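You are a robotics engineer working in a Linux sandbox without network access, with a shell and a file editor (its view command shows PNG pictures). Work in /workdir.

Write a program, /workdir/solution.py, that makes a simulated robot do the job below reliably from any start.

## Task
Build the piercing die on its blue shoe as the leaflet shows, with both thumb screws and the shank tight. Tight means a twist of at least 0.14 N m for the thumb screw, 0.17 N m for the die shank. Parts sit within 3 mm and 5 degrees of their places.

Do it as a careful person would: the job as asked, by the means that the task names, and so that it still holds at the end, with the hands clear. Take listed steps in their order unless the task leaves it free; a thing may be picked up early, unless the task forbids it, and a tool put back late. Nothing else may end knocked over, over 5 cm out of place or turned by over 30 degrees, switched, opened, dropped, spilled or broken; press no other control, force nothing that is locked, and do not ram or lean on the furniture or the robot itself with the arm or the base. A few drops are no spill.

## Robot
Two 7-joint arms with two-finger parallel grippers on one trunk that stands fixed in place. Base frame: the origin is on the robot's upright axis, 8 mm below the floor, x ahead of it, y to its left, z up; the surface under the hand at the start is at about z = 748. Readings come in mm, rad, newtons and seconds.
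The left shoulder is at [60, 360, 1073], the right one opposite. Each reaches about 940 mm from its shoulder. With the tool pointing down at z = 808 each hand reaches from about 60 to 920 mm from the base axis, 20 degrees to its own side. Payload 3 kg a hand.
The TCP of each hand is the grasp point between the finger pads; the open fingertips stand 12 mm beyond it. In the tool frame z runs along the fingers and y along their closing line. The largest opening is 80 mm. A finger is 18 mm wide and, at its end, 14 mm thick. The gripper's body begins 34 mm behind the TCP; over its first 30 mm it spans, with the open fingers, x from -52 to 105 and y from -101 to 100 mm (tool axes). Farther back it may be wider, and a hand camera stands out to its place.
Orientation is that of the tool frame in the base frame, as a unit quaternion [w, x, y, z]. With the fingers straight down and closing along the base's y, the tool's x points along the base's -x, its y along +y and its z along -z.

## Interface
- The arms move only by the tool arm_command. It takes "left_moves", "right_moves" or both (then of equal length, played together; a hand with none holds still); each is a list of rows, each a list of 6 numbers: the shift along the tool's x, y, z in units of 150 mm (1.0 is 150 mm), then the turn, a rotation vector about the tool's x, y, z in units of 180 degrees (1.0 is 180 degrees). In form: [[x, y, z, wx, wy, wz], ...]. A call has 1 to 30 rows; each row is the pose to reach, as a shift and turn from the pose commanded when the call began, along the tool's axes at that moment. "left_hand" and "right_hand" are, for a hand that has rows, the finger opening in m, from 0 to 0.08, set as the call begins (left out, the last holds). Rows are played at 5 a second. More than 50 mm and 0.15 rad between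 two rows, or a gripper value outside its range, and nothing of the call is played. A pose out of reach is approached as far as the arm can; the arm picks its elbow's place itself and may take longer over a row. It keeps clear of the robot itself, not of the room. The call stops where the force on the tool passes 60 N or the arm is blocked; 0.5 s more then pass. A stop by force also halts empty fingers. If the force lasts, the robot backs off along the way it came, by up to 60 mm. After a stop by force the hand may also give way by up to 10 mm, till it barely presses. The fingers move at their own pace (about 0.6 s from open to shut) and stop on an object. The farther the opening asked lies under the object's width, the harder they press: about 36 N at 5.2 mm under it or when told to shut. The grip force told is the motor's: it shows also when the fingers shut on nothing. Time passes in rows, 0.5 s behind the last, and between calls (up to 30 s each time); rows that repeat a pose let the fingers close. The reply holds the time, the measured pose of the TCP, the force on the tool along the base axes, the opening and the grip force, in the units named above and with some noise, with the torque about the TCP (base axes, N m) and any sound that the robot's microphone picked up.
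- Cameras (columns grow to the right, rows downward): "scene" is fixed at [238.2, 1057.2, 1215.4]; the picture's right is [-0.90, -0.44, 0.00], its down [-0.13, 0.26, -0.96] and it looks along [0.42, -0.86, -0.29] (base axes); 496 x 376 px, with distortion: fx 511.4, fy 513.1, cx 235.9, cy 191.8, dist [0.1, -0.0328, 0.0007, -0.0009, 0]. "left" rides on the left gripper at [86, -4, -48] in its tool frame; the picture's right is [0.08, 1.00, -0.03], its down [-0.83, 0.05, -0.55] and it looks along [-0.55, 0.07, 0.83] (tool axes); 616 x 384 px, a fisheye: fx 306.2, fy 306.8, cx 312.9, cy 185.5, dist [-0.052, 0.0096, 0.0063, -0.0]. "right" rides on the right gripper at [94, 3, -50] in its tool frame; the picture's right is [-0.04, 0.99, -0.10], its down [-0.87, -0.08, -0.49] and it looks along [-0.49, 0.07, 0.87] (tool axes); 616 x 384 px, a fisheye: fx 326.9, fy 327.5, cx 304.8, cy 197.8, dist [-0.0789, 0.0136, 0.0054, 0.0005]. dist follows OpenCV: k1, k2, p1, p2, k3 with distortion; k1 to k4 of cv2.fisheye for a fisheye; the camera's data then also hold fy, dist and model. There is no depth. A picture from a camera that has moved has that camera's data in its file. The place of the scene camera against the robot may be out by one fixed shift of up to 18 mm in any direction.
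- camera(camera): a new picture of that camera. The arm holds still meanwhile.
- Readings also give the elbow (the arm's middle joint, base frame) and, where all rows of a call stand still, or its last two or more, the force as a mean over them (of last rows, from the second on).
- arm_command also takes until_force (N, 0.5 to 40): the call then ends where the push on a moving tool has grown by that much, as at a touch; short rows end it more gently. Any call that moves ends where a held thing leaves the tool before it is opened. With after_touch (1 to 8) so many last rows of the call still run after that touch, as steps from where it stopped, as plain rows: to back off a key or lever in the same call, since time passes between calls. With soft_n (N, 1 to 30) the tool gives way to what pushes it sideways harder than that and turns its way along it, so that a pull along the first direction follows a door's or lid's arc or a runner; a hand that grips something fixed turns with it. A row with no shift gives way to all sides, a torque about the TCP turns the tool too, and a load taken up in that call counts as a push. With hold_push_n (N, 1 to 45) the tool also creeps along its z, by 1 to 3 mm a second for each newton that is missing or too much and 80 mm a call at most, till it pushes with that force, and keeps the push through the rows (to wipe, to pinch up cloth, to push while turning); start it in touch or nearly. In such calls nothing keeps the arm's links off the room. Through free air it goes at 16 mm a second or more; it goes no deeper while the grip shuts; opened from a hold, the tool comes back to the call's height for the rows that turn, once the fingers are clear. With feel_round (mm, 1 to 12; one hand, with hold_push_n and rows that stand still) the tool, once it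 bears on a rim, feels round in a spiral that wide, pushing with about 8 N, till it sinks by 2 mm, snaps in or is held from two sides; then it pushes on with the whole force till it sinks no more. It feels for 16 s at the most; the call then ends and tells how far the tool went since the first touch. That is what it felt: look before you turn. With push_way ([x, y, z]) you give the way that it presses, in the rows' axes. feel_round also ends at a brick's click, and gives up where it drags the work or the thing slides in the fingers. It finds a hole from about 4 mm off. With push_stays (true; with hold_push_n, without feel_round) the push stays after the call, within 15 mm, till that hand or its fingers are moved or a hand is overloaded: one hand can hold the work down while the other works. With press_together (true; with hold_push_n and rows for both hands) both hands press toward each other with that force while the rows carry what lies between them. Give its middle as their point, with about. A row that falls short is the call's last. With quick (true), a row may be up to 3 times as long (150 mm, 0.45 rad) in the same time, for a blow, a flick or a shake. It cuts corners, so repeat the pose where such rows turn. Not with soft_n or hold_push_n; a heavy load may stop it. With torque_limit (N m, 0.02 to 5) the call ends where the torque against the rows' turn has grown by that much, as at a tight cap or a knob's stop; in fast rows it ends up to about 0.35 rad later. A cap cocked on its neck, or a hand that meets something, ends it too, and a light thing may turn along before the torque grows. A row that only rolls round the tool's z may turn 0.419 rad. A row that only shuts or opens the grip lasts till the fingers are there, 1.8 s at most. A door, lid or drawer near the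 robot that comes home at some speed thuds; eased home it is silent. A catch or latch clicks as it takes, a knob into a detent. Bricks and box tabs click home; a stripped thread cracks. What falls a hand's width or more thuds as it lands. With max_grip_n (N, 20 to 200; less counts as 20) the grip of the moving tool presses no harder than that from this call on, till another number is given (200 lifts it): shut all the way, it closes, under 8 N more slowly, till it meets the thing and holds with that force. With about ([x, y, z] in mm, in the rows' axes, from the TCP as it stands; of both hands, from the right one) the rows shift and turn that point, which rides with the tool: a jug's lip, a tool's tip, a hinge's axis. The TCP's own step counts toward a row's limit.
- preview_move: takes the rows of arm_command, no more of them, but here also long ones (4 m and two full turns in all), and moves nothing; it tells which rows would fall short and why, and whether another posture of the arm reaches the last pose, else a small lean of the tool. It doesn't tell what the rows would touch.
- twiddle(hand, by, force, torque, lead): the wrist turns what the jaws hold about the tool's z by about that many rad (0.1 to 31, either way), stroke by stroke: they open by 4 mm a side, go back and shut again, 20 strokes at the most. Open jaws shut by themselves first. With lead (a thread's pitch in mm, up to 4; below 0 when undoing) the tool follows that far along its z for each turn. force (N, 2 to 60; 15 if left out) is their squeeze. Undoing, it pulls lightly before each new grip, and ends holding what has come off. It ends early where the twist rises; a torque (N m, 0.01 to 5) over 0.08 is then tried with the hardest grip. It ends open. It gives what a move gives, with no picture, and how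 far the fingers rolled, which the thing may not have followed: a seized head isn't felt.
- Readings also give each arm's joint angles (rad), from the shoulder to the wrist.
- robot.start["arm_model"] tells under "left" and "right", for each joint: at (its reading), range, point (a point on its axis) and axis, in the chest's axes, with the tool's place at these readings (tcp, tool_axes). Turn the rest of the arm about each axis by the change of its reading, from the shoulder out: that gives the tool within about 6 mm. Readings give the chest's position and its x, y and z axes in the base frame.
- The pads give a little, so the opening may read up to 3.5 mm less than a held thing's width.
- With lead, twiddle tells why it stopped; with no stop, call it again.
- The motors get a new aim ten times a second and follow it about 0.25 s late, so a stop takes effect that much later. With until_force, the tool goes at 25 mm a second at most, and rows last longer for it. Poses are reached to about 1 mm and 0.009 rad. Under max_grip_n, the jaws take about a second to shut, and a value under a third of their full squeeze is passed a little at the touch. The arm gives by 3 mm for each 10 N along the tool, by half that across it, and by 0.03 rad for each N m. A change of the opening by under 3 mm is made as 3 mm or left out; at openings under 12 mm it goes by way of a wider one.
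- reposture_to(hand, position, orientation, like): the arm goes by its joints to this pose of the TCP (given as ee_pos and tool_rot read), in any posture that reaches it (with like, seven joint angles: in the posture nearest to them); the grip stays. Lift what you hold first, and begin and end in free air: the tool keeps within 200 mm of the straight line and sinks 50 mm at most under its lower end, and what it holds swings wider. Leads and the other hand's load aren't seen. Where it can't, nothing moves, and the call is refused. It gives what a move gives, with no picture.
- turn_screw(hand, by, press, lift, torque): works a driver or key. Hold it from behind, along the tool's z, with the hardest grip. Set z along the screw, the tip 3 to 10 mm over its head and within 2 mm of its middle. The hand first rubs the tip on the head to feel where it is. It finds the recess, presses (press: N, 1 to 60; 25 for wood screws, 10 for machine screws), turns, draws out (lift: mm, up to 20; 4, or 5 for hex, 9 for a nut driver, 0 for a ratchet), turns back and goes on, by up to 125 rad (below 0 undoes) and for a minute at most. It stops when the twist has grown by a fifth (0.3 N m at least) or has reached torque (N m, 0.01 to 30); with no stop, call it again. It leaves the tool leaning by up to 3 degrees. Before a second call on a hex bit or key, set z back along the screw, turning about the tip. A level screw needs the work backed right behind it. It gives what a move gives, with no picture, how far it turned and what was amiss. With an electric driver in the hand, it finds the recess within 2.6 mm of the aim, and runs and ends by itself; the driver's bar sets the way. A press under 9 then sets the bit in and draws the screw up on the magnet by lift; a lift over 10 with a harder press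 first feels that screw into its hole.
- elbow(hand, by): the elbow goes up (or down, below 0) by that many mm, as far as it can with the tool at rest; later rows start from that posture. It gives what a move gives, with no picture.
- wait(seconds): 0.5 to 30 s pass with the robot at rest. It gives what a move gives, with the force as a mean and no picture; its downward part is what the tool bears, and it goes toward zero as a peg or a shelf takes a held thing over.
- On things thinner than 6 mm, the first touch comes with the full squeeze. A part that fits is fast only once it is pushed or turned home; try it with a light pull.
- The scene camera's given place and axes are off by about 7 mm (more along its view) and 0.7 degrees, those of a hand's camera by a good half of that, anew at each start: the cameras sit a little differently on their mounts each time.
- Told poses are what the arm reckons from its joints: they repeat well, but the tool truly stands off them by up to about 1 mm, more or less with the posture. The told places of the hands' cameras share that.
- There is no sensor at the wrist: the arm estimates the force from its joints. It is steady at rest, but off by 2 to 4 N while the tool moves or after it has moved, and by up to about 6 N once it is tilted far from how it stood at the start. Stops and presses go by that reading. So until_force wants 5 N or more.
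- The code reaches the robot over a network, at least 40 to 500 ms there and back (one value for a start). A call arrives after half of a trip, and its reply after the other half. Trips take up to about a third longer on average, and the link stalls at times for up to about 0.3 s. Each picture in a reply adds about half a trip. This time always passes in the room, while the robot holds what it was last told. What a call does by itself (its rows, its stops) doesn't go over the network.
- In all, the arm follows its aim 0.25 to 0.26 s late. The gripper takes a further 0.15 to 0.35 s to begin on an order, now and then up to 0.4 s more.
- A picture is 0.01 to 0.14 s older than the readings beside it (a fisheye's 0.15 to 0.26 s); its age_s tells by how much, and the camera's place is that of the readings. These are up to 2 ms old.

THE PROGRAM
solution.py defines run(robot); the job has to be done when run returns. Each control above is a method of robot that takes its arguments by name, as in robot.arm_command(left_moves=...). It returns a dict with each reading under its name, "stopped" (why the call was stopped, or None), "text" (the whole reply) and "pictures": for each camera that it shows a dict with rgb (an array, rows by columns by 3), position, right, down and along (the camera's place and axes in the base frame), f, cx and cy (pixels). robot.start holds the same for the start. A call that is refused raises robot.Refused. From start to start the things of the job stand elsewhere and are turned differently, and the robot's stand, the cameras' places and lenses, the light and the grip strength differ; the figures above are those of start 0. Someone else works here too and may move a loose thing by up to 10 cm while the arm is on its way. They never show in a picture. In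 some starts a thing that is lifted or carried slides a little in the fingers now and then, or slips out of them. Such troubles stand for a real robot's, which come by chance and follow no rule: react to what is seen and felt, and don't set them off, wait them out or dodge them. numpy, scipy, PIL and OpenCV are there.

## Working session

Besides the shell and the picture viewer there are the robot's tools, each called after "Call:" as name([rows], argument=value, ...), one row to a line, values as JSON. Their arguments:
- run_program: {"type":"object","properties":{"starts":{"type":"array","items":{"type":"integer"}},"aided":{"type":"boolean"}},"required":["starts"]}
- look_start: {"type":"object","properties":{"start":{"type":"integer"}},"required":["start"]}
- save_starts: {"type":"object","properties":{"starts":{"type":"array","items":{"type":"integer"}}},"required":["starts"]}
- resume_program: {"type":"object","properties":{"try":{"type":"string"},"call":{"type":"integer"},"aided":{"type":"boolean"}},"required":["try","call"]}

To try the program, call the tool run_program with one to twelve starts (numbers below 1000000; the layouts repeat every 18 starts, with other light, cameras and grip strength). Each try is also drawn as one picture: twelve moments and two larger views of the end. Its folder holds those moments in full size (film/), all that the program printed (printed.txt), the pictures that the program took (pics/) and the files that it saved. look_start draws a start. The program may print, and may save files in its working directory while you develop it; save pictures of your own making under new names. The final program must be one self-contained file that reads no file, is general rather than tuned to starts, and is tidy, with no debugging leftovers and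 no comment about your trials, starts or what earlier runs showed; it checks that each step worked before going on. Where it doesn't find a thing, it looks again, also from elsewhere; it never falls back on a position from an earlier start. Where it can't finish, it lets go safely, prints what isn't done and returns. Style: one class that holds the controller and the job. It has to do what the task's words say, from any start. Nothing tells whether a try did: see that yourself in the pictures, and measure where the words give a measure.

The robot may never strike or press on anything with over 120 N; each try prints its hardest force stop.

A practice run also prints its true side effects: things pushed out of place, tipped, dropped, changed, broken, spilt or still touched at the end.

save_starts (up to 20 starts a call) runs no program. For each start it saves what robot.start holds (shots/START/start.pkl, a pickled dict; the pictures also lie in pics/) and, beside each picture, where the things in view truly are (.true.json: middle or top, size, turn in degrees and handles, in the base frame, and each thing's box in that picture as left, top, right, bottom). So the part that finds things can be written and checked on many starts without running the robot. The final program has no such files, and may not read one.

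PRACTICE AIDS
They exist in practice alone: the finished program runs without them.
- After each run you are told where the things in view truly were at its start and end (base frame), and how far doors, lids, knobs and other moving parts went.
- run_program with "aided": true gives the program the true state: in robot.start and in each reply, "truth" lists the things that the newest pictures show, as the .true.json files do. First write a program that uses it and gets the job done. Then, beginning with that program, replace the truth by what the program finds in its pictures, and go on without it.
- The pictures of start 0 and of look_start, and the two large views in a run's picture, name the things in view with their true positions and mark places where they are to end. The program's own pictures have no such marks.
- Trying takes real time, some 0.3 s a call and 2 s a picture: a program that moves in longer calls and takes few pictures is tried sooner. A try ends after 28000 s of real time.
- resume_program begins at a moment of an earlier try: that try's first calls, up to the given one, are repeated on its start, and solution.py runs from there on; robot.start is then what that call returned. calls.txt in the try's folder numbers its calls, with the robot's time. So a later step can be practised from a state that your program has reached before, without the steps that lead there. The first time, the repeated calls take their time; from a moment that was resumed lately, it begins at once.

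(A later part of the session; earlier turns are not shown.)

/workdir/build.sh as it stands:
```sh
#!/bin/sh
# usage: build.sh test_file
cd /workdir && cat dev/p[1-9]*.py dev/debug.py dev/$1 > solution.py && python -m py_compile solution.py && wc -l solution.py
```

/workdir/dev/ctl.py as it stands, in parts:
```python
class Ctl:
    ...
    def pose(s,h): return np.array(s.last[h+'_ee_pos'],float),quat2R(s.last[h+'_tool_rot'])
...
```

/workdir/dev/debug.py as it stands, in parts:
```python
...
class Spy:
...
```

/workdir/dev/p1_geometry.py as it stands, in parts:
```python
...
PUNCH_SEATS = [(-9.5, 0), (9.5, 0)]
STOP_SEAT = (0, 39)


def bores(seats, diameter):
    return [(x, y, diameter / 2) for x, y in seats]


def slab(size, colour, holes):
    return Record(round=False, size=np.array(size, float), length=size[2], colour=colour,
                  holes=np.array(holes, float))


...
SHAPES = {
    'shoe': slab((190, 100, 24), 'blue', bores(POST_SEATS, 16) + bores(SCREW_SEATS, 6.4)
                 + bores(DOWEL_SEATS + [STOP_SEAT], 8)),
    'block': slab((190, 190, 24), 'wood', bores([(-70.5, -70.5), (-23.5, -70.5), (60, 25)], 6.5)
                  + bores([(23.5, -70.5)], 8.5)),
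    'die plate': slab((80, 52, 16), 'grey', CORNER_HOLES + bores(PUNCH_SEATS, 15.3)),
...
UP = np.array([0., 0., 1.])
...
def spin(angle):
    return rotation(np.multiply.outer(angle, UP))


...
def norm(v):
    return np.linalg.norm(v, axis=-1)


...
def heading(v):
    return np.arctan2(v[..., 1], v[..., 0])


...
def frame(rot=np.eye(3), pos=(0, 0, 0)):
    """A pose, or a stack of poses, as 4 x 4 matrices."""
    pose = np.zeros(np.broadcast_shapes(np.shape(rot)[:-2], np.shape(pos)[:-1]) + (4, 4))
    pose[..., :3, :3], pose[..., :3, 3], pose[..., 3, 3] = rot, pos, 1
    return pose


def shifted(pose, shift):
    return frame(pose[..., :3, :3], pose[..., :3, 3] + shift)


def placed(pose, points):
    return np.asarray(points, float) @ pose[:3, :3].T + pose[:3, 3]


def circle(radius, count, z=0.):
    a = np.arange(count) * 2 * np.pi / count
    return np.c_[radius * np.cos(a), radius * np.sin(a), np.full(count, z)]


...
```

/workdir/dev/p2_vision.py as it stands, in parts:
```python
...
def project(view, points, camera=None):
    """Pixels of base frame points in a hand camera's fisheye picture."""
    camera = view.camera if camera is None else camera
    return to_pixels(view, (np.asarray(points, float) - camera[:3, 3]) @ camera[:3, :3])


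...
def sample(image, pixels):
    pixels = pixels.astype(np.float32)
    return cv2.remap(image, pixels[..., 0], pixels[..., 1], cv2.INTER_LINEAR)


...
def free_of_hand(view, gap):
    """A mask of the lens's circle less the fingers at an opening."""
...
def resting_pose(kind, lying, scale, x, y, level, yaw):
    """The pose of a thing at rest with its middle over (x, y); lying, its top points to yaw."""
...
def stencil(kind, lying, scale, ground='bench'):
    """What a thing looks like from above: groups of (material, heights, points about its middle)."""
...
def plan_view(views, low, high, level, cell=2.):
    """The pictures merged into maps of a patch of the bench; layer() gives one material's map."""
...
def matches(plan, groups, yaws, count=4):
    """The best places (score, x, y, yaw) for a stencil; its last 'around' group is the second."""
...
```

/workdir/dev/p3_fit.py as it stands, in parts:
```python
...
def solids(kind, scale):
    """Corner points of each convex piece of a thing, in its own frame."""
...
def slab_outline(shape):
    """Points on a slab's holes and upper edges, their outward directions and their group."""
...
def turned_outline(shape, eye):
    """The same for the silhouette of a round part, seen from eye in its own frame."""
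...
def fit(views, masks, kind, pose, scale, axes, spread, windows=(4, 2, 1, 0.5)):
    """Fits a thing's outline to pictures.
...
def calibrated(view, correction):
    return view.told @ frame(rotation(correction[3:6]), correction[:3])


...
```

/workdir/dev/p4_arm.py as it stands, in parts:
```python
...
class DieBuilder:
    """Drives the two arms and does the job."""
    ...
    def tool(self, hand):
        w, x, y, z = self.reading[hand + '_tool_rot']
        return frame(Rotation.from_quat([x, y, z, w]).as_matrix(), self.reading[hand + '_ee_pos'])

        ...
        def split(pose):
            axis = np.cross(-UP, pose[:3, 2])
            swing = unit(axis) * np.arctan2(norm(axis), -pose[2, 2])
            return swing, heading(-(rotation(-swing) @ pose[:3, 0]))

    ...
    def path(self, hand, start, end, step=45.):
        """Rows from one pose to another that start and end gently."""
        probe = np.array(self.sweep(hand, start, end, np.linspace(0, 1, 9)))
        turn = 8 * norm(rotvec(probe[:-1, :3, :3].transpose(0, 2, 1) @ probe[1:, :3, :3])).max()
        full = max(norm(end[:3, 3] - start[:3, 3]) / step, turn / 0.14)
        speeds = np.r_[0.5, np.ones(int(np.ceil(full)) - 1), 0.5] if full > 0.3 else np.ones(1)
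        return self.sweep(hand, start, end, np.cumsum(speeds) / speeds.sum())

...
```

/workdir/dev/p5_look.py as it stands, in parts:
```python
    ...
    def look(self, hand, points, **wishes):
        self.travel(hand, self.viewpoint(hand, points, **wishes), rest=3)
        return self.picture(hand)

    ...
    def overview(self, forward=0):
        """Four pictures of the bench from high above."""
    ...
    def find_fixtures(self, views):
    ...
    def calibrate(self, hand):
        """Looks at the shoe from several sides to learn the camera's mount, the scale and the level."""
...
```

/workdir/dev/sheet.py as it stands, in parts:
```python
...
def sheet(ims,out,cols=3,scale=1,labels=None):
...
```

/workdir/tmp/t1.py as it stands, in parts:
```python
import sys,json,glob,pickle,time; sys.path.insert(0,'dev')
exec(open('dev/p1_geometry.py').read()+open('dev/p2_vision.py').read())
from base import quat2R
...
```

```bash
cd /workdir; for d in runs/012_*; do echo $d; grep -v "calib " $d/log.txt | cut -c1-150 | sed 's/array//; s/np.float64//'; done
cat > dev/lib.py <<'EOF'
import sys, glob, pickle, os, json
import numpy as np, cv2
from types import SimpleNamespace as Record
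np.set_printoptions(precision=2, suppress=True, linewidth=200)
src = ''.join(open(f).read() for f in sorted(glob.glob('/workdir/dev/p[1-9]*.py')))
exec(src, globals())
sys.path.insert(0, '/workdir/dev')
from sheet import sheet
def load(path, correction=None):
    d, state, truth = pickle.load(open(path, 'rb'))
    v = Record(**d); v.rgb = cv2.imdecode(v.rgb, 1)
    if correction is not None: v.camera = calibrated(v, correction[v.hand]) if correction[v.hand] is not None else v.told
    elif state['correction'][v.hand] is None: v.camera = v.told
    v.free = free_of_hand(v, v.gap); v.state = state; v.truth = truth
    return v
def load_run(d, final=True):
    files = sorted(glob.glob(d + '/v/*.pkl'))
    st = pickle.load(open(files[-1], 'rb'))[1]
    return [load(f, st['correction'] if final else None) for f in files], Record(**st)
EOF
cat dev/sheet.py
python - <<'EOF'
exec(open('/workdir/dev/lib.py').read())
ims=[]
for d in sorted(glob.glob('runs/012_*')):
    v=load(sorted(glob.glob(d+'/v/*.pkl'))[-1]); ims.append(v.rgb)
sheet(ims[:6],'tmp/a.png',2,1.3,None)
EOF
```

```text
runs/012_start180
[12 t21 r16] shoe 0.796 (([826.  ,  -8.  , 768.04]), (18.0))
[12 t21 r16] block 0.536 (([770.  , 264.  , 768.04]), (-9.0))
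[12 t21 r16] leaflet 0.350 (([970., 136., 745.]), (-6.0))
[25 t54 r40] calibrated right [-1.13 -1.81  2.81] [-0.79  0.6   0.04] [828.26  -4.68 770.78] 17.617 0.966 747.593
[39 t92 r63] calibrated left [-0.98  2.85  1.92] [-0.02  0.12 -0.02] [828.37  -4.93 770.79] 17.731 0.964 747.660
runs/012_start181
[12 t17 r14] shoe 0.204 (([ 710.  , -232.  ,  768.04]), (3.0))
[12 t17 r14] block 0.178 (([710.  ,  -8.  , 768.04]), (75.0))
[12 t17 r14] leaflet 0.658 (([ 910., -268.,  745.]), (-15.0))
[24 t42 r32] calibrated right [-3.94 -2.46 -6.8 ] [-0.24 -0.12 -0.19] [ 716.02 -243.11  752.85] 2.241 0.927 730.596
[38 t74 r54] calibrated left [-0.04 -2.15  0.93] [-0.07 -0.13  0.17] [ 715.36 -243.75  753.3 ] 2.097 0.927 731.055
[44 t88 r63] Traceback (most recent call last):
  File "solution.py", line 879, in run
    b.travel('left', frame(attitude(heading(b.leaflet.pose[:3, 1]), 0.65), placed(b.leaflet.pose, (0, -130, 280))), rest=3)
    ~~~~~~~~^^^^^^^^^^^^^^^^^^^^^^^^^^^^^^^^^^^^^^^^^^^^^^^^^^^^^^^^^^^^^^^^^^^^^^^^^^^^^^^^^^^^^^^^^^^^^^^^^^^^^^^^^^^^^^^
  File "solution.py", line 711, in travel
    raise Failure(f'the {hand} arm does not reach {goal[:3, 3].round()}')
<run_path>.Failure: the left arm does not reach [ 784. -234. 1025.]

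runs/012_start182
[12 t19 r16] shoe 0.254 (([770.  ,  80.  , 768.04]), (12.0))
[12 t19 r16] block 0.344 (([682.  , 324.  , 768.04]), (6.0))
[12 t19 r16] leaflet 0.596 (([898., 176., 745.]), (9.0))
[27 t53 r41] calibrated right [-2.79  0.89  5.74] [-0.22 -0.38  0.08] [761.3   81.15 764.93] 10.408 0.941 742.357
[41 t86 r63] calibrated left [-0.82 -2.81 -6.29] [0.72 0.09 0.25] [762.2   81.28 764.21] 10.298 0.940 741.651
runs/012_start183
[12 t17 r14] shoe 0.409 (([ 802.  , -152.  ,  768.04]), (3.0))
[12 t17 r14] block 0.359 (([738.  , 164.  , 768.04]), (-12.0))
[12 t17 r14] leaflet 0.722 (([ 894., -228.,  745.]), (-12.0))
[24 t44 r34] calibrated right [-0.36 -3.51 -3.03] [-0.08 -0.5  -0.38] [ 797.87 -155.36  771.65] 2.111 0.943 749.007
[39 t85 r61] calibrated left [ 1.3   0.86 -3.44] [-0.11 -0.05 -0.02] [ 797.78 -157.03  772.43] 1.722 0.946 749.733
runs/012_start185
[12 t18 r14] shoe 0.351 (([846.  , -12.  , 768.04]), (-21.0))
[12 t18 r14] block 0.270 (([830.  , 224.  , 768.04]), (-15.0))
[12 t18 r14] leaflet 0.255 (([ 982., -140.,  745.]), (-12.0))
[25 t46 r35] calibrated right [-1.46 -1.77  0.9 ] [0.44 0.08 0.53] [848.59 -15.61 763.62] -22.050 0.982 740.054
[40 t82 r58] calibrated left [ 1.32 -1.21 -4.18] [-0.19 -0.46 -0.23] [849.59 -15.72 763.17] -21.997 0.983 739.572
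[46 t95 r66] Traceback (most recent call last):
  File "solution.py", line 879, in run
    b.travel('left', frame(attitude(heading(b.leaflet.pose[:3, 1]), 0.65), placed(b.leaflet.pose, (0, -130, 280))), rest=3)
    ~~~~~~~~^^^^^^^^^^^^^^^^^^^^^^^^^^^^^^^^^^^^^^^^^^^^^^^^^^^^^^^^^^^^^^^^^^^^^^^^^^^^^^^^^^^^^^^^^^^^^^^^^^^^^^^^^^^^^^^
  File "solution.py", line 711, in travel
    raise Failure(f'the {hand} arm does not reach {goal[:3, 3].round()}')
<run_path>.Failure: the left arm does not reach [ 855. -113. 1025.]

runs/012_start186
[12 t20 r15] shoe 0.598 (([798.  , 108.  , 768.04]), (0.0))
[12 t20 r15] block 0.518 (([666.  , 384.  , 768.04]), (0.0))
[12 t20 r15] leaflet 0.716 (([894., 256., 745.]), (9.0))
[26 t54 r37] calibrated right [ 4.75  0.9  -3.16] [-0.53 -0.52 -0.25] [800.12 114.53 768.46] -0.645 0.982 744.898
[40 t91 r62] calibrated left [ 4.52 -1.32  0.16] [-0.64  0.43  0.01] [799.96 115.11 768.05] -0.643 0.980 744.527
runs/012_start187
[12 t17 r15] shoe 0.279 (([810.  , -24.  , 768.04]), (45.0))
[12 t17 r15] block 0.220 (([766.  , 216.  , 768.04]), (-78.0))
[12 t17 r15] leaflet 0.390 (([942.,  52., 745.]), (3.0))
[24 t45 r34] calibrated right [ 2.12  0.49 -0.12] [ 0.39 -0.19  0.01] [818.89 -19.85 755.79] 44.526 0.950 732.991
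[38 t78 r55] calibrated left [ 0.71  1.8  -2.63] [ 0.14 -0.03 -0.26] [818.44 -19.53 755.11] 44.533 0.950 732.295
runs/012_start188
[12 t18 r14] shoe 0.471 (([806.  , 104.  , 768.04]), (-30.0))
[12 t18 r14] block 0.300 (([766.  , 340.  , 768.04]), (-90.0))
[12 t18 r14] leaflet 0.323 (([942., 116., 745.]), (-3.0))
[25 t46 r35] calibrated right [-3.72  0.74  0.09] [0.16 0.6  0.31] [809.77 104.94 765.33] -32.168 0.999 741.348
[38 t77 r57] calibrated left [-1.    0.39  8.83] [-0.39  0.02 -0.05] [810.26 103.51 765.32] -32.343 0.996 741.418
runs/012_start189
[12 t20 r14] shoe 0.386 (([786.  ,  28.  , 768.04]), (-6.0))
[12 t20 r14] block 0.446 (([754.  , 248.  , 768.04]), (9.0))
[12 t20 r14] leaflet 0.405 (([950., 116., 745.]), (12.0))
[24 t52 r36] calibrated right [-0.35  3.39 -0.16] [ 0.1  -0.29  0.06] [788.82  25.19 766.01] -6.425 0.975 742.612
[37 t87 r60] calibrated left [-4.17 -2.63  2.56] [-0.02  0.18  0.15] [789.15  25.45 765.46] -6.488 0.975 742.068
import sys,pickle,numpy as np,cv2
from PIL import Image
def sheet(ims,out,cols=3,scale=1,labels=None):
    H=max(i.shape[0] for i in ims);W=max(i.shape[1] for i in ims)
    t=[]
    for k,i in enumerate(ims):
        if i.ndim==2: i=np.dstack([i]*3)
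        a=np.zeros((H,W,3),'uint8');a[:i.shape[0],:i.shape[1]]=i
        if scale!=1: a=cv2.resize(a,None,fx=scale,fy=scale,interpolation=cv2.INTER_CUBIC if scale>1 else cv2.INTER_AREA)
        if labels: cv2.putText(a,str(labels[k]),(3,a.shape[0]-5),0,.45,(255,255,0),1)
        t.append(a)
    while len(t)%cols: t.append(t[0]*0)
    Image.fromarray(np.vstack([np.hstack(t[i:i+cols]) for i in range(0,len(t),cols)])).save(out)
if __name__=='__main__':
    L=pickle.load(open(sys.argv[1]+'/log.pkl','rb'))
    idx=eval(sys.argv[2]) if len(sys.argv)>2 else range(1,len(L))
    sheet([L[i][2]['pictures'][L[i][1]]['rgb'][::(1 if L[i][1]=='scene' else -1),::(1 if L[i][1]=='scene' else -1)] for i in idx],'tmp/a.png',labels=[f'{i} {L[i][0]}' for i in idx])
    print([(i,l[0]) for i,l in enumerate(L)])
```

View /workdir/tmp/a.png

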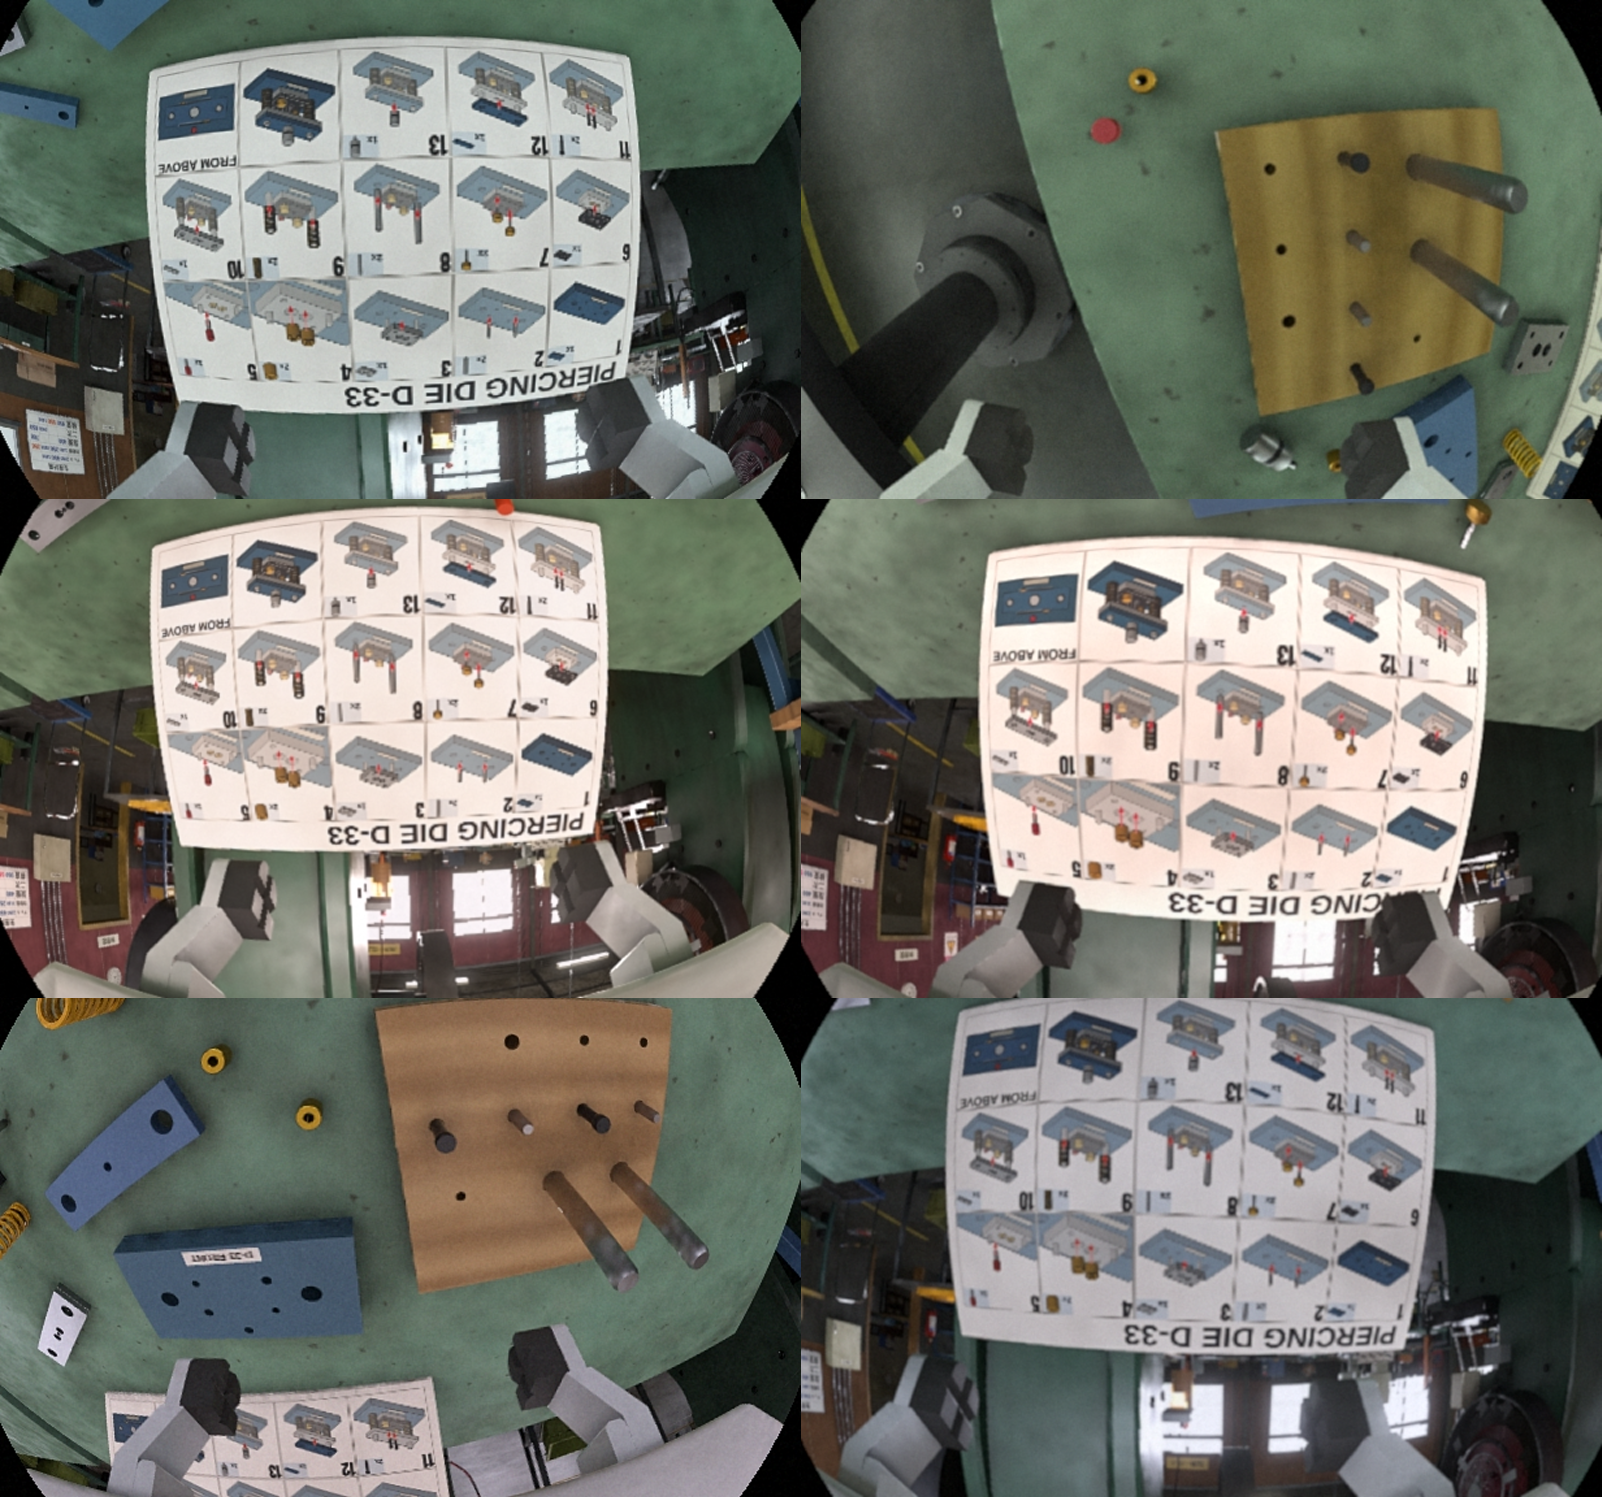

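```bash
cd /workdir; cat >> dev/lib.py <<'EOF'
def ortho(v, pose, hx, hy, res=0.4):
    xs = np.arange(-hx, hx, res); ys = np.arange(hy, -hy, -res)
    g = np.stack(list(np.meshgrid(xs, ys)) + [np.zeros((len(ys), len(xs)))], -1)
    return sample(v.rgb, project(v, g @ pose[:3, :3].T + pose[:3, 3]))
NAMES = {'dowel pin': 'dowel', 'guide post': 'post', 'die plate': 'die plate', 'die button': 'button', 'stripper plate': 'stripper',
         'lift spring': 'spring', 'punch plate': 'punch plate', 'headed punch': 'punch', 'top plate': 'top plate', 'stop pin': 'stop pin', 'thumb screw': 'screw'}
def truths(views):
    out = {}
    for v in views:
        t = v.truth
        if isinstance(t, dict): t = t.get('things', t)
        for x in t or []:
            out[(x['name'], tuple(np.round(np.array(x['centre'][:2]) / 6)))] = x
    res = []
    for x in out.values():
        if not any(y['name'] == x['name'] and norm(np.array(y['centre']) - x['centre']) < 4 for y in res): res.append(x)
    return res
EOF
python - <<'EOF'
exec(open('/workdir/dev/lib.py').read())
ims=[]
for d in sorted(glob.glob('runs/012_*')):
    views,st=load_run(d)
    T=truths(views)
    if d.endswith('180'): print([ (x['name'],x['size'],x['foot_top_z']) for x in T])
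    sl=np.array([x['centre'][:2] for x in T if x['name'] in('dowel pin','headed punch')]); sl=sl[np.argsort(-sl[:,1])]
    po=np.array([x['centre'][:2] for x in T if x['name']=='guide post']); po=po[np.argsort(-po[:,1])]
    yaw=heading(sl[-1]-sl[0]); P=frame(spin(yaw),(*sl.mean(0),st.level+24*st.scale))
    loc=lambda p: placed(np.linalg.inv(P),np.c_[p,np.zeros(len(p))])[:,:2]
    print(d[-3:],round(st.scale,3),loc(sl)[:,0],loc(po).ravel(), loc(sl)[:,0]/st.scale,loc(po).ravel()/st.scale)
    bv=[v for v in views if v.hand=='left' and abs(v.tool[2,2])>.85][-2:]
    if d[-3:] in ('180','181','188'): ims+=[ortho(v,P,110,120,0.5) for v in bv]
sheet(ims,'tmp/a.png',3,1,None)
EOF
```

```text
[('dowel pin', [8.0, 8.0, 40.0], [752.0, 791.0]), ('guide post', [15.0, 15.0, 114.0], [752.0, 866.0]), ('dowel pin', [8.0, 8.0, 40.0], [752.0, 791.0]), ('guide post', [15.0, 15.0, 114.0], [752.0, 866.0]), ('die plate', [77.0, 50.0, 15.0], [748.0, 763.0]), ('die button', [14.0, 14.0, 15.0], [748.0, 763.0]), ('die button', [14.0, 14.0, 15.0], [748.0, 763.0]), ('stripper plate', [77.0, 50.0, 11.0], [748.0, 759.0]), ('lift spring', [26.0, 26.0, 62.0], [748.0, 810.0]), ('lift spring', [26.0, 26.0, 62.0], [748.0, 810.0]), ('punch plate', [150.0, 42.0, 14.0], [748.0, 761.0]), ('headed punch', [11.0, 11.0, 44.0], [752.0, 796.0]), ('headed punch', [11.0, 11.0, 44.0], [752.0, 796.0]), ('top plate', [150.0, 42.0, 12.0], [748.0, 759.0]), ('stop pin', [14.0, 14.0, 37.0], [748.0, 785.0]), ('thumb screw', [21.0, 21.0, 48.0], [748.0, 769.0])]
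180 0.964 [-67.61 -23.06  22.48  68.18] [-58.45  48.93  -5.68  48.47] [-70.15 -23.92  23.33  70.75] [-60.65  50.77  -5.89  50.3 ]
181 0.927 [-65.59 -21.91  21.77  65.73] [-56.31  46.26  -5.36  46.63] [-70.76 -23.64  23.49  70.91] [-60.75  49.9   -5.78  50.31]
182 0.94 [-66.45 -22.17  22.11  66.51] [-56.83  46.43  -5.35  47.24] [-70.69 -23.58  23.52  70.75] [-60.45  49.38  -5.7   50.25]
183 0.946 [-66.49 -22.56  22.56  66.49] [-57.18  47.01  -5.01  47.  ] [-70.31 -23.85  23.85  70.31] [-60.46  49.71  -5.3   49.7 ]
185 0.983 [-69.25 -22.68  22.68  69.25] [-59.33  49.1   -5.48  48.69] [-70.43 -23.06  23.06  70.43] [-60.34  49.93  -5.58  49.52]
186 0.98 [-69.5 -23.5  23.5  69.5] [-59.15  48.93  -5.14  49.54] [-70.91 -23.98  23.98  70.91] [-60.35  49.92  -5.25  50.54]
187 0.95 [-67.37 -22.15  22.77  66.74] [-57.52  48.1   -5.32  47.5 ] [-70.87 -23.3   23.96  70.22] [-60.52  50.6   -5.6   49.97]
188 0.996 [-70.18 -23.91  23.36  70.73] [-60.41  50.44  -5.09  50.15] [-70.48 -24.01  23.45  71.03] [-60.67  50.65  -5.11  50.37]
189 0.975 [-68.56 -22.85  22.85  68.56] [-59.    48.07  -5.07  48.64] [-70.35 -23.45  23.45  70.35] [-60.54  49.32  -5.2   49.91]
```

View /workdir/tmp/a.png

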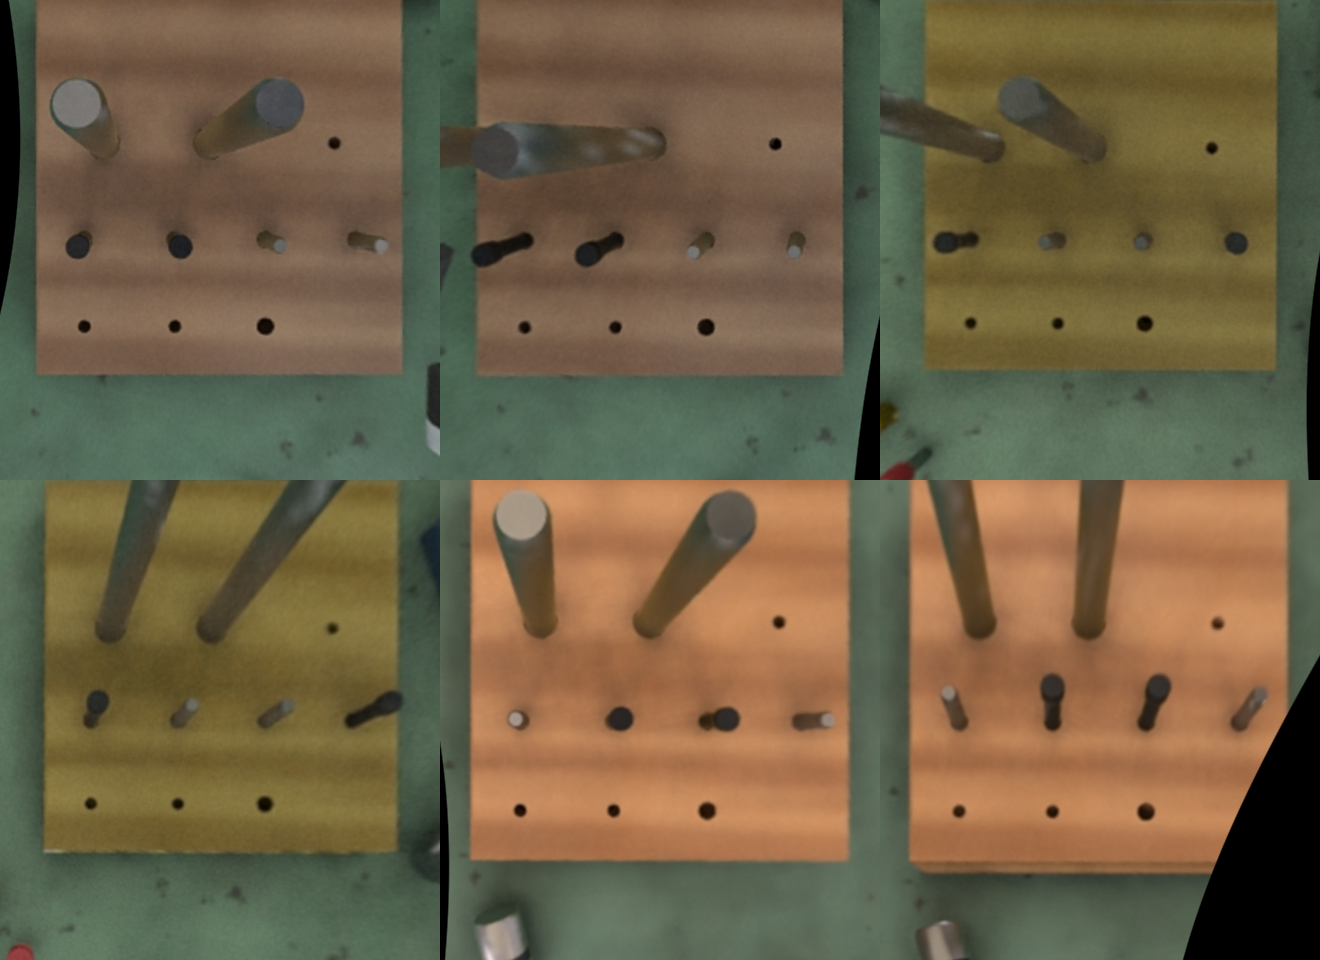

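```bash
cd /workdir; python - <<'EOF'
import re
s=open('dev/p1_geometry.py').read()
s=s.replace("""slab((190, 190, 24), 'wood', bores([(-70.5, -70.5), (-23.5, -70.5), (60, 25)], 6.5)
                  + bores([(23.5, -70.5)], 8.5)),""","""slab((190, 200, 24), 'wood', bores([(-70.5, -75), (-23.5, -75), (59.5, 20)], 6.4)
                  + bores([(23.5, -75)], 9)),""")
s=s.replace("STOP_SEAT = (0, 39)\n","STOP_SEAT = (0, 39)\nPIN_SLOTS = [(x, -30) for x in (-70.5, -23.5, 23.5, 70.5)]     # in the wooden block\nPOST_SLOTS = [(-60.5, 20), (-5.5, 20)]\n")
open('dev/p1_geometry.py','w').write(s)
exec(open('/workdir/dev/lib.py').read())
ims=[]
for d in ('runs/012_start181','runs/012_start186'):
    views,st=load_run(d)
    ims+=[(v.rgb*(0.6+0.4*v.free[...,None])).astype('uint8')[::-1,::-1] for v in (views[1],views[0],views[2],views[3])]
sheet(ims,'tmp/a.png',2,1,None)
EOF
```

```text
(no output)
```

View /workdir/tmp/a.png

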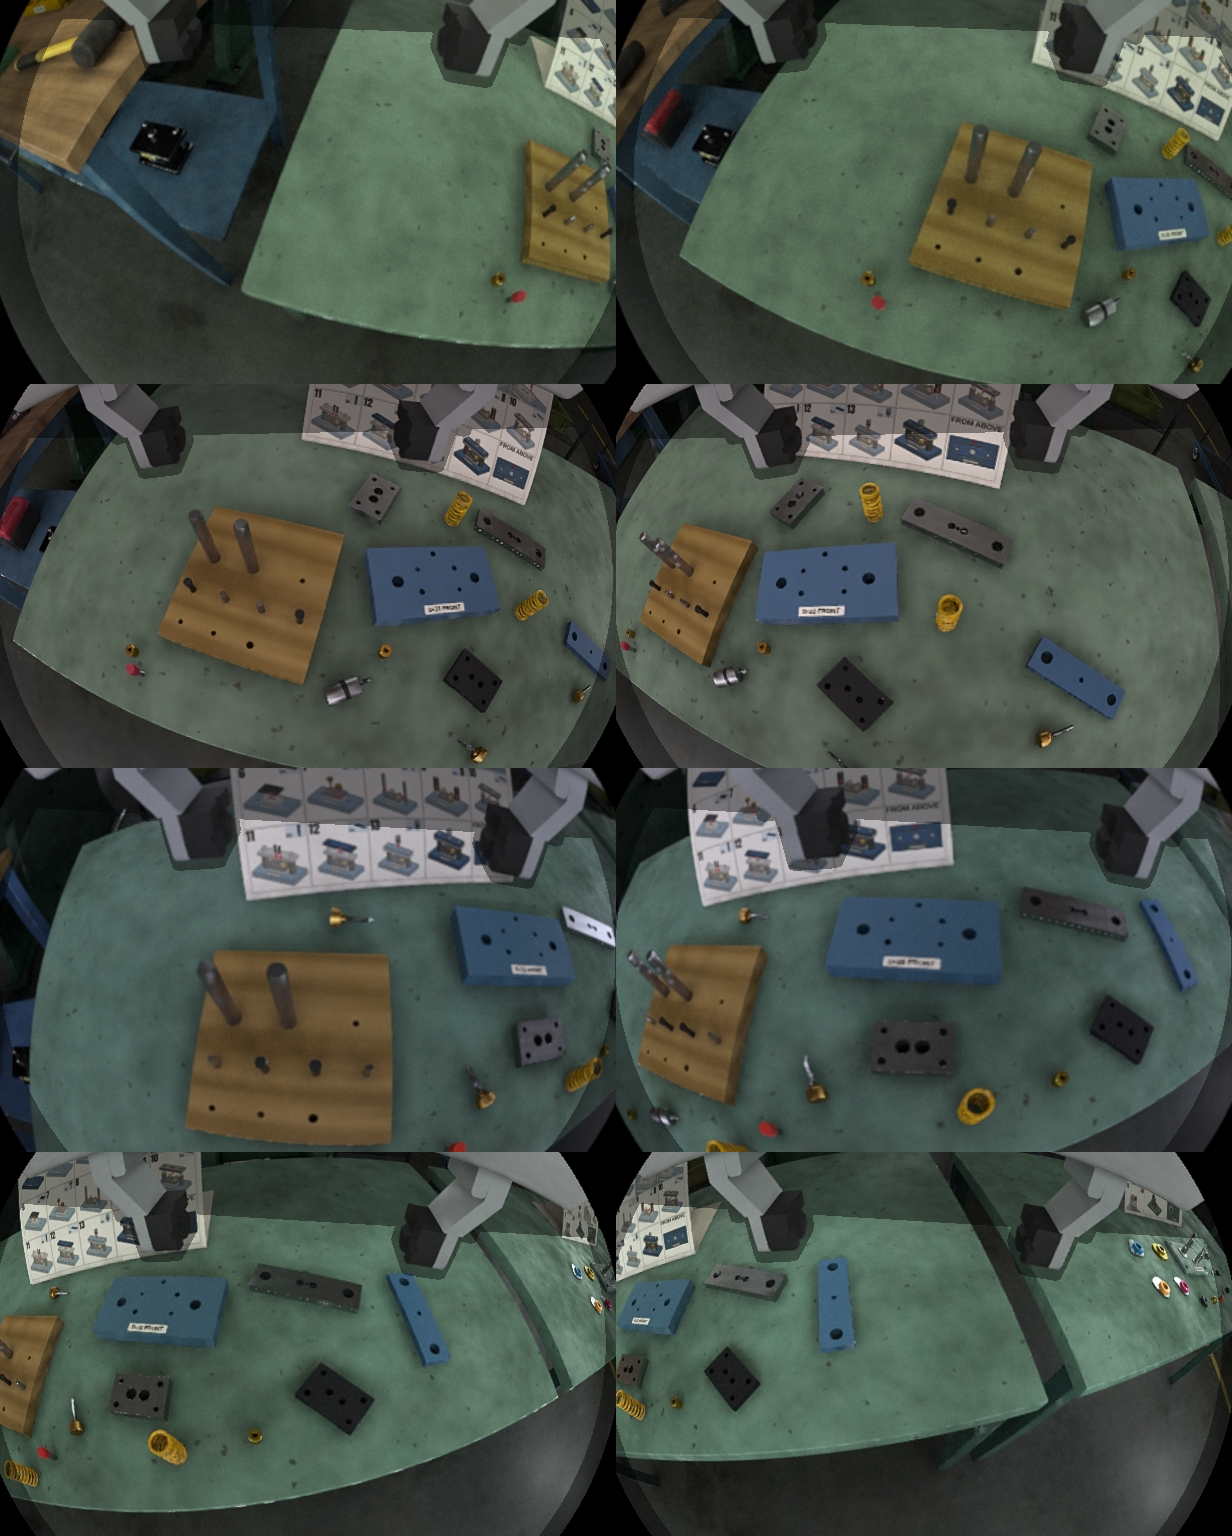

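```bash
cd /workdir; cat > tmp/t1.py <<'EOF'
exec(open('/workdir/dev/lib.py').read())
import time
for d in sorted(glob.glob('runs/012_*'))[int(sys.argv[1])::2]:
    views,st=load_run(d); T=truths(views); t0=time.time()
    plan=plan_view(views[:4],(430,-650),(1050,650),st.level)
    out=[]
    for kind,lying,n in (('punch plate',0,1),('top plate',0,1),('die plate',0,1),('stripper',0,1),('spring',0,2),('shank',1,1),('screw',1,2),('stop pin',0,1),('button',0,2)):
        yaws=np.radians(np.arange(0,360,6) if lying else [0] if SHAPES[kind].round else np.arange(0,180,3))
        res=matches(plan,stencil(kind,lying,st.scale),yaws,n+1)
        s=''
        for sc,x,y,yaw in res:
            near=min(T,key=lambda t:norm(np.array(t['centre'][:2])-(x,y))); dd=norm(np.array(near['centre'][:2])-(x,y))
            s+=f' {sc:.2f}'+(('+%d'%dd if NAMES[near['name']]==kind else '!'+NAMES[near['name']][:4]) if dd<25 else '?')
        out.append(kind[:5]+s)
    print(d[-3:],round(time.time()-t0,1),' |'.join(out))
EOF
python tmp/t1.py 0 > tmp/o0 & python tmp/t1.py 1 > tmp/o1; wait; cat tmp/o0 tmp/o1 | sort
python - <<'EOF'
import json,glob,collections
c=collections.Counter()
for f in glob.glob('/workdir/shots/*/pics/*.true.json'):
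    for t in json.load(open(f))['things']: c[(t['name'],t['tilt'])]+=1
print(c)
EOF
```

```text
180 7.9 punch 0.97+1 0.34? |top p 0.88+1 0.24? |die p 0.97+1 0.74!stri |strip 0.98+2 0.90!die  |sprin 0.96+1 0.87+2 0.29+10 |shank 0.51!stri 0.49!stri |screw 0.52? 0.50+1 0.13!spri |stop  0.94+0 |butto 0.76+1 0.60+1 0.56?
181 8.4 punch 0.89+2 0.28? |top p 0.96+1 0.26? |die p 0.91+2 0.72!stri |strip 0.98+1 0.74!die  |sprin 0.96+1 0.88+1 0.26+11 |shank 0.52!stri 0.52? |screw 0.27? 0.23+3 |stop  0.83+0 |butto 0.87+0 0.83+1 0.42!spri
182 7.7 punch 0.91+3 0.26? |top p 0.94+1 0.26? |die p 0.98+1 0.76!stri |strip 0.99+1 0.90!die  |sprin 0.97+1 0.96+1 0.27+11 |shank 0.48? 0.45? |screw 0.37+3 0.36? |stop  0.60+3 |butto 0.87+1 0.70+2 0.61!scre
183 7.8 punch 0.96+1 0.28? |top p 0.97+1 0.27? |die p 0.99+1 0.27!punc |strip 0.97!die  0.27!punc |sprin 0.96+1 0.92+1 0.31+11 |shank 0.54? 0.48? |screw 0.44+3 0.31+2 |stop  0.81+1 |butto 0.91+0 0.87+1 0.57!scre
185 7.2 punch 0.97+2 0.29? |top p 0.95+1 0.30? |die p 0.98+1 0.80!stri |strip 0.99+1 0.92!die  |sprin 0.96+1 0.92+1 0.26+13 |shank 0.52? 0.43? |screw 0.21!spri |stop  0.89+1 |butto 0.79+1 0.77+1 0.37!spri
186 8.0 punch 0.89+1 0.25? |top p 0.93+1 0.24? |die p 0.95+0 0.76!stri |strip 0.97+0 0.85!die  |sprin 0.92+1 0.37+1 0.27+13 |shank 0.54? 0.54!stri |screw 0.28? 0.15+2 0.13!spri |stop  0.96+1 |butto 0.82+1 0.52? 0.36?
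187 7.3 punch 0.93+2 0.28? |top p 0.97+3 0.24? |die p 0.96+3 0.76!stri |strip 0.97+1 0.84!die  |sprin 0.94+1 0.87+1 0.28+11 |shank 0.52!stri 0.52!stri |screw 0.55+2 0.14!spri |stop  0.77+2 |butto 0.68!scre 0.68+1 0.37+2
188 7.3 punch 0.99+1 0.28? |top p 0.89+3 0.24? |die p 0.99+1 0.75!stri |strip 0.98+2 0.90!die  |sprin 0.99+1 0.91+1 0.30+13 |shank 0.68? 0.57? |screw 0.62+2 0.47+2 0.19!butt |stop  0.93+2 |butto 0.85+1 0.84+2 0.53!scre
189 7.4 punch 0.99+1 0.32? |top p 0.90+1 0.23? |die p 0.97+3 0.83!stri |strip 0.98+1 0.91!die  |sprin 0.97+0 0.95+1 0.30+11 |shank 0.65? 0.54? |screw 0.54+1 0.52? |stop  0.83+2 |butto 0.74+0 0.54+1 0.47?
Counter({('dowel pin', 0): 228, ('guide post', 0): 228, ('die button', 0): 228, ('lift spring', 0): 228, ('headed punch', 0): 228, ('die plate', 0): 114, ('stripper plate', 0): 114, ('punch plate', 0): 114, ('top plate', 0): 114, ('stop pin', 0): 114, ('thumb screw', 90): 114})
```

```bash
cd /workdir; cat > dev/p6_survey.py <<'EOF'
EOF
cat > dev/t_close.py <<'EOF'

def run(robot):
    b = DieBuilder(Spy(robot))
    b.things = [Record(kind=k, pose=None) for k in ('shoe', 'block', 'leaflet')]
    b.shoe, b.block, b.leaflet = b.things; b.ceiling = b.level + 140
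    try:
        views = b.overview()
        b.find_fixtures(views)
        for h in ('right', 'left'): b.calibrate(h)
        for v in views: v.camera = calibrated(v, b.correction[v.hand])
        b.find_fixtures(views)
        for s in POST_SLOTS: b.things.append(Record(kind='post', pose=b.block.pose @ frame(pos=np.r_[s, 98] * b.scale)))
        for s in PIN_SLOTS: b.things.append(Record(kind='punch', pose=b.block.pose @ frame(pos=np.r_[s, 26] * b.scale)))
        plan = plan_view(views, (430, -650), (1050, 650), b.level)
        for kind, lying, n in (('punch plate',0,1),('top plate',0,1),('die plate',0,1),('stripper',0,1),('spring',0,2),('screw',1,2),('stop pin',0,1),('button',0,2),('shank',1,1)):
            yaws = np.radians(np.arange(0,360,6) if lying else [0] if SHAPES[kind].round else np.arange(0,180,3))
            for sc, x, y, yaw in matches(plan, stencil(kind, lying, b.scale), yaws, n):
                b.things.append(Record(kind=kind, pose=resting_pose(kind, lying, b.scale, x, y, b.level, yaw)))
        b.ceiling = b.level + 25
        for t in b.things[3:]:
            h = 'left' if t.pose[1, 3] > 0 else 'right'
            pts = placed(t.pose, np.vstack(solids(t.kind, b.scale)))[::5]
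            pts = pts[pts[:, 2] > pts[:, 2].max() - 40]
            vs = []
            for i in range(2):
                try:
                    vs.append(b.look(h, pts, heights=(95, 115, 140, 170), unlike=vs, room=14))
                    b.note('close', t.kind, vs[-1].n, b.things.index(t) if 0 else [x is t for x in b.things].index(True))
                except Failure as e: b.note(t.kind, e)
    except Exception:
        b.note(traceback.format_exc())
EOF
./build.sh t_close.py
```

```text
898 solution.py
```

Call:
run_program(starts=[188,189], aided=true)

```text
start 188: the program ran to its end; ended at 297 s after 121 calls; force stops 0; side effects: none; picture: runs/013_start188/film.png
truly, at the start (base frame, mm): dowel pin middle [765.0, 271.0, 765.0], turned -94.0 degrees; guide post middle [800.0, 407.0, 804.0], turned 4.0 degrees; dowel pin middle [749.0, 411.0, 765.0], turned -104.0 degrees; guide post middle [806.0, 352.0, 804.0], turned 159.0 degrees; die plate middle [699.0, -208.0, 749.0], turned 123.0 degrees; die button middle [548.0, 77.0, 749.0], turned 46.0 degrees; die button middle [743.0, -89.0, 749.0], turned -144.0 degrees; stripper plate middle [602.0, -356.0, 746.0], turned 95.0 degrees; lift spring middle [825.0, -101.0, 773.0], turned 85.0 degrees; lift spring middle [559.0, 282.0, 773.0], turned 78.0 degrees; punch plate middle [623.0, -27.0, 748.0], turned 97.0 degrees; headed punch middle [754.0, 365.0, 768.0], turned -161.0 degrees; headed punch middle [759.0, 318.0, 768.0], turned 151.0 degrees; top plate middle [875.0, -194.0, 747.0], turned 160.0 degrees; stop pin middle [596.0, 130.0, 760.0], turned 3.0 degrees; thumb screw middle [672.0, 115.0, 752.0], turned 30.0 degrees
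truly, at the end (base frame, mm): dowel pin middle [765.0, 271.0, 765.0], turned -94.0 degrees; guide post middle [800.0, 407.0, 804.0], turned 4.0 degrees; dowel pin middle [749.0, 411.0, 765.0], turned -104.0 degrees; guide post middle [806.0, 352.0, 804.0], turned 159.0 degrees; die plate middle [699.0, -208.0, 749.0], turned 123.0 degrees; die button middle [548.0, 77.0, 749.0], turned 46.0 degrees; die button middle [743.0, -89.0, 749.0], turned -144.0 degrees; stripper plate middle [602.0, -356.0, 746.0], turned 95.0 degrees; lift spring middle [825.0, -101.0, 773.0], turned 85.0 degrees; lift spring middle [559.0, 282.0, 773.0], turned 78.0 degrees; punch plate middle [623.0, -27.0, 748.0], turned 97.0 degrees; headed punch middle [754.0, 365.0, 768.0], turned -161.0 degrees; headed punch middle [759.0, 318.0, 768.0], turned 151.0 degrees; top plate middle [875.0, -194.0, 747.0], turned 160.0 degrees; stop pin middle [596.0, 130.0, 760.0], turned 3.0 degrees; thumb screw middle [672.0, 115.0, 752.0], turned 30.0 degrees

start 189: the program ran to its end; ended at 332 s after 119 calls; force stops 0; side effects: none; picture: runs/013_start189/film.png
truly, at the start (base frame, mm): dowel pin middle [719.0, 310.0, 766.0], turned -101.0 degrees; guide post middle [768.0, 309.0, 804.0], turned -111.0 degrees; dowel pin middle [727.0, 265.0, 766.0], turned -97.0 degrees; guide post middle [778.0, 256.0, 804.0], turned -13.0 degrees; die plate middle [567.0, -59.0, 750.0], turned 72.0 degrees; die button middle [874.0, -37.0, 750.0], turned 53.0 degrees; die button middle [656.0, 24.0, 750.0], turned 2.0 degrees; stripper plate middle [636.0, -417.0, 748.0], turned -158.0 degrees; lift spring middle [584.0, -238.0, 773.0], turned -119.0 degrees; lift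 spring middle [683.0, -73.0, 773.0], turned -51.0 degrees; punch plate middle [679.0, -205.0, 749.0], turned 86.0 degrees; headed punch middle [735.0, 220.0, 768.0], turned -93.0 degrees; headed punch middle [743.0, 175.0, 768.0], turned -65.0 degrees; top plate middle [839.0, -347.0, 748.0], turned -149.0 degrees; stop pin middle [672.0, 365.0, 761.0], turned -94.0 degrees; thumb screw middle [611.0, 321.0, 753.0], turned -99.0 degrees
truly, at the end (base frame, mm): dowel pin middle [719.0, 310.0, 766.0], turned -101.0 degrees; guide post middle [768.0, 309.0, 804.0], turned -111.0 degrees; dowel pin middle [727.0, 265.0, 766.0], turned -97.0 degrees; guide post middle [778.0, 256.0, 804.0], turned -13.0 degrees; die plate middle [598.0, -138.0, 750.0], turned 85.0 degrees; die button middle [874.0, -37.0, 750.0], turned 53.0 degrees; die button middle [656.0, 24.0, 750.0], turned 2.0 degrees; stripper plate middle [636.0, -417.0, 748.0], turned -158.0 degrees; lift spring middle [584.0, -238.0, 773.0], turned -119.0 degrees; lift spring middle [683.0, -73.0, 773.0], turned -51.0 degrees; punch plate middle [679.0, -205.0, 749.0], turned 86.0 degrees; headed punch middle [735.0, 220.0, 768.0], turned -93.0 degrees; headed punch middle [743.0, 175.0, 768.0], turned -65.0 degrees; top plate middle [839.0, -347.0, 748.0], turned -149.0 degrees; stop pin middle [672.0, 365.0, 761.0], turned -94.0 degrees; thumb screw middle [611.0, 321.0, 753.0], turned -99.0 degrees
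```

```bash
cd /workdir; grep -v "calib \|close" runs/013_*/log.txt | cut -c1-200; cat >> dev/lib.py <<'EOF'
def crop(v, kind, pose, scale, size=250, draw=True, margin=1.15, edges=None):
    shape = SHAPES[kind]
    eye = placed(np.linalg.inv(pose), v.camera[:3, 3]) / scale
    pts = (turned_outline(shape, eye) if shape.round else slab_outline(shape))[0]
    px = project(v, placed(pose, pts * scale))
    c = (px.max(0) + px.min(0)) / 2; z = size / (max(np.ptp(px, axis=0)) * margin + 12)
    M = np.array([[z, 0, size / 2 - z * c[0]], [0, z, size / 2 - z * c[1]]])
    rgb = (255 * (v.rgb / 255.) ** 0.7 * (0.75 + 0.25 * v.free[..., None])).astype('uint8')
    im = cv2.warpAffine(rgb, M, (size, size), flags=cv2.INTER_CUBIC)
    if draw:
        for p in px * z + M[:, 2]: cv2.circle(im, tuple((p * 16).round().astype(int)), 12, (255, 0, 255), -1, cv2.LINE_AA, 4)
    if edges is not None:
        for p in edges.pixels * z + M[:, 2]: cv2.circle(im, tuple((p * 16).round().astype(int)), 10, (0, 255, 255), -1, cv2.LINE_AA, 4)
    return im
def closes(d):
    out = {}
    for l in open(d + '/log.txt'):
        if ' close ' in l:
            n, i = map(int, l.split()[-2:]); out.setdefault(i, []).append(load(f'{d}/v/{n:04d}.pkl'))
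    return out
EOF
cat > tmp/t2.py <<'EOF'
exec(open('/workdir/dev/lib.py').read())
ims=[];lab=[]
for d in sys.argv[1:]:
  for i,vs in closes(d).items():
    st=Record(**vs[0].state); t=st.things[i]
    if i in (4,6,7,14,19): continue
    kind=t.kind; pose=t.pose
    if kind=='punch':
        near=min(truths(vs),key=lambda x:norm(np.array(x['centre'][:2])-pose[:2,3])); kind=NAMES[near['name']]
        if kind=='dowel': pose=shifted(pose,-5*UP)
    r=fit(vs,[v.free for v in vs],kind,pose,st.scale,frame(pos=pose[:3,3]),(3,3,0.5,0,0,0.05,0),windows=(4,2,1,0.5))
    for v in vs: ims.append(crop(v,kind,r.pose,st.scale,240)); lab.append(f'{kind} {r.support:.2f} {r.bloom.round(1)}')
sheet(ims,'tmp/a.png',6,1,lab)
EOF
python tmp/t2.py runs/013_start189
```

```text
runs/013_start188/log.txt:[25 t46 r33] calibrated right [-3.56  0.73  0.41] [0.15 0.59 0.29] [809.54 104.83 765.23] -32.143 0.999 741.257
runs/013_start188/log.txt:[38 t78 r54] calibrated left [-0.75 -0.52  8.54] [-0.59 -0.05 -0.05] [810.29 103.55 764.9 ] -32.328 0.998 740.940
runs/013_start189/log.txt:[24 t52 r35] calibrated right [-0.31  3.64 -0.23] [ 0.14 -0.28 -0.01] [788.79  25.2  766.26] -6.355 0.975 742.868
runs/013_start189/log.txt:[37 t88 r58] calibrated left [-4.8  -2.71  2.38] [-0.02  0.38  0.08] [789.09  25.29 765.18] -6.337 0.976 741.748
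```

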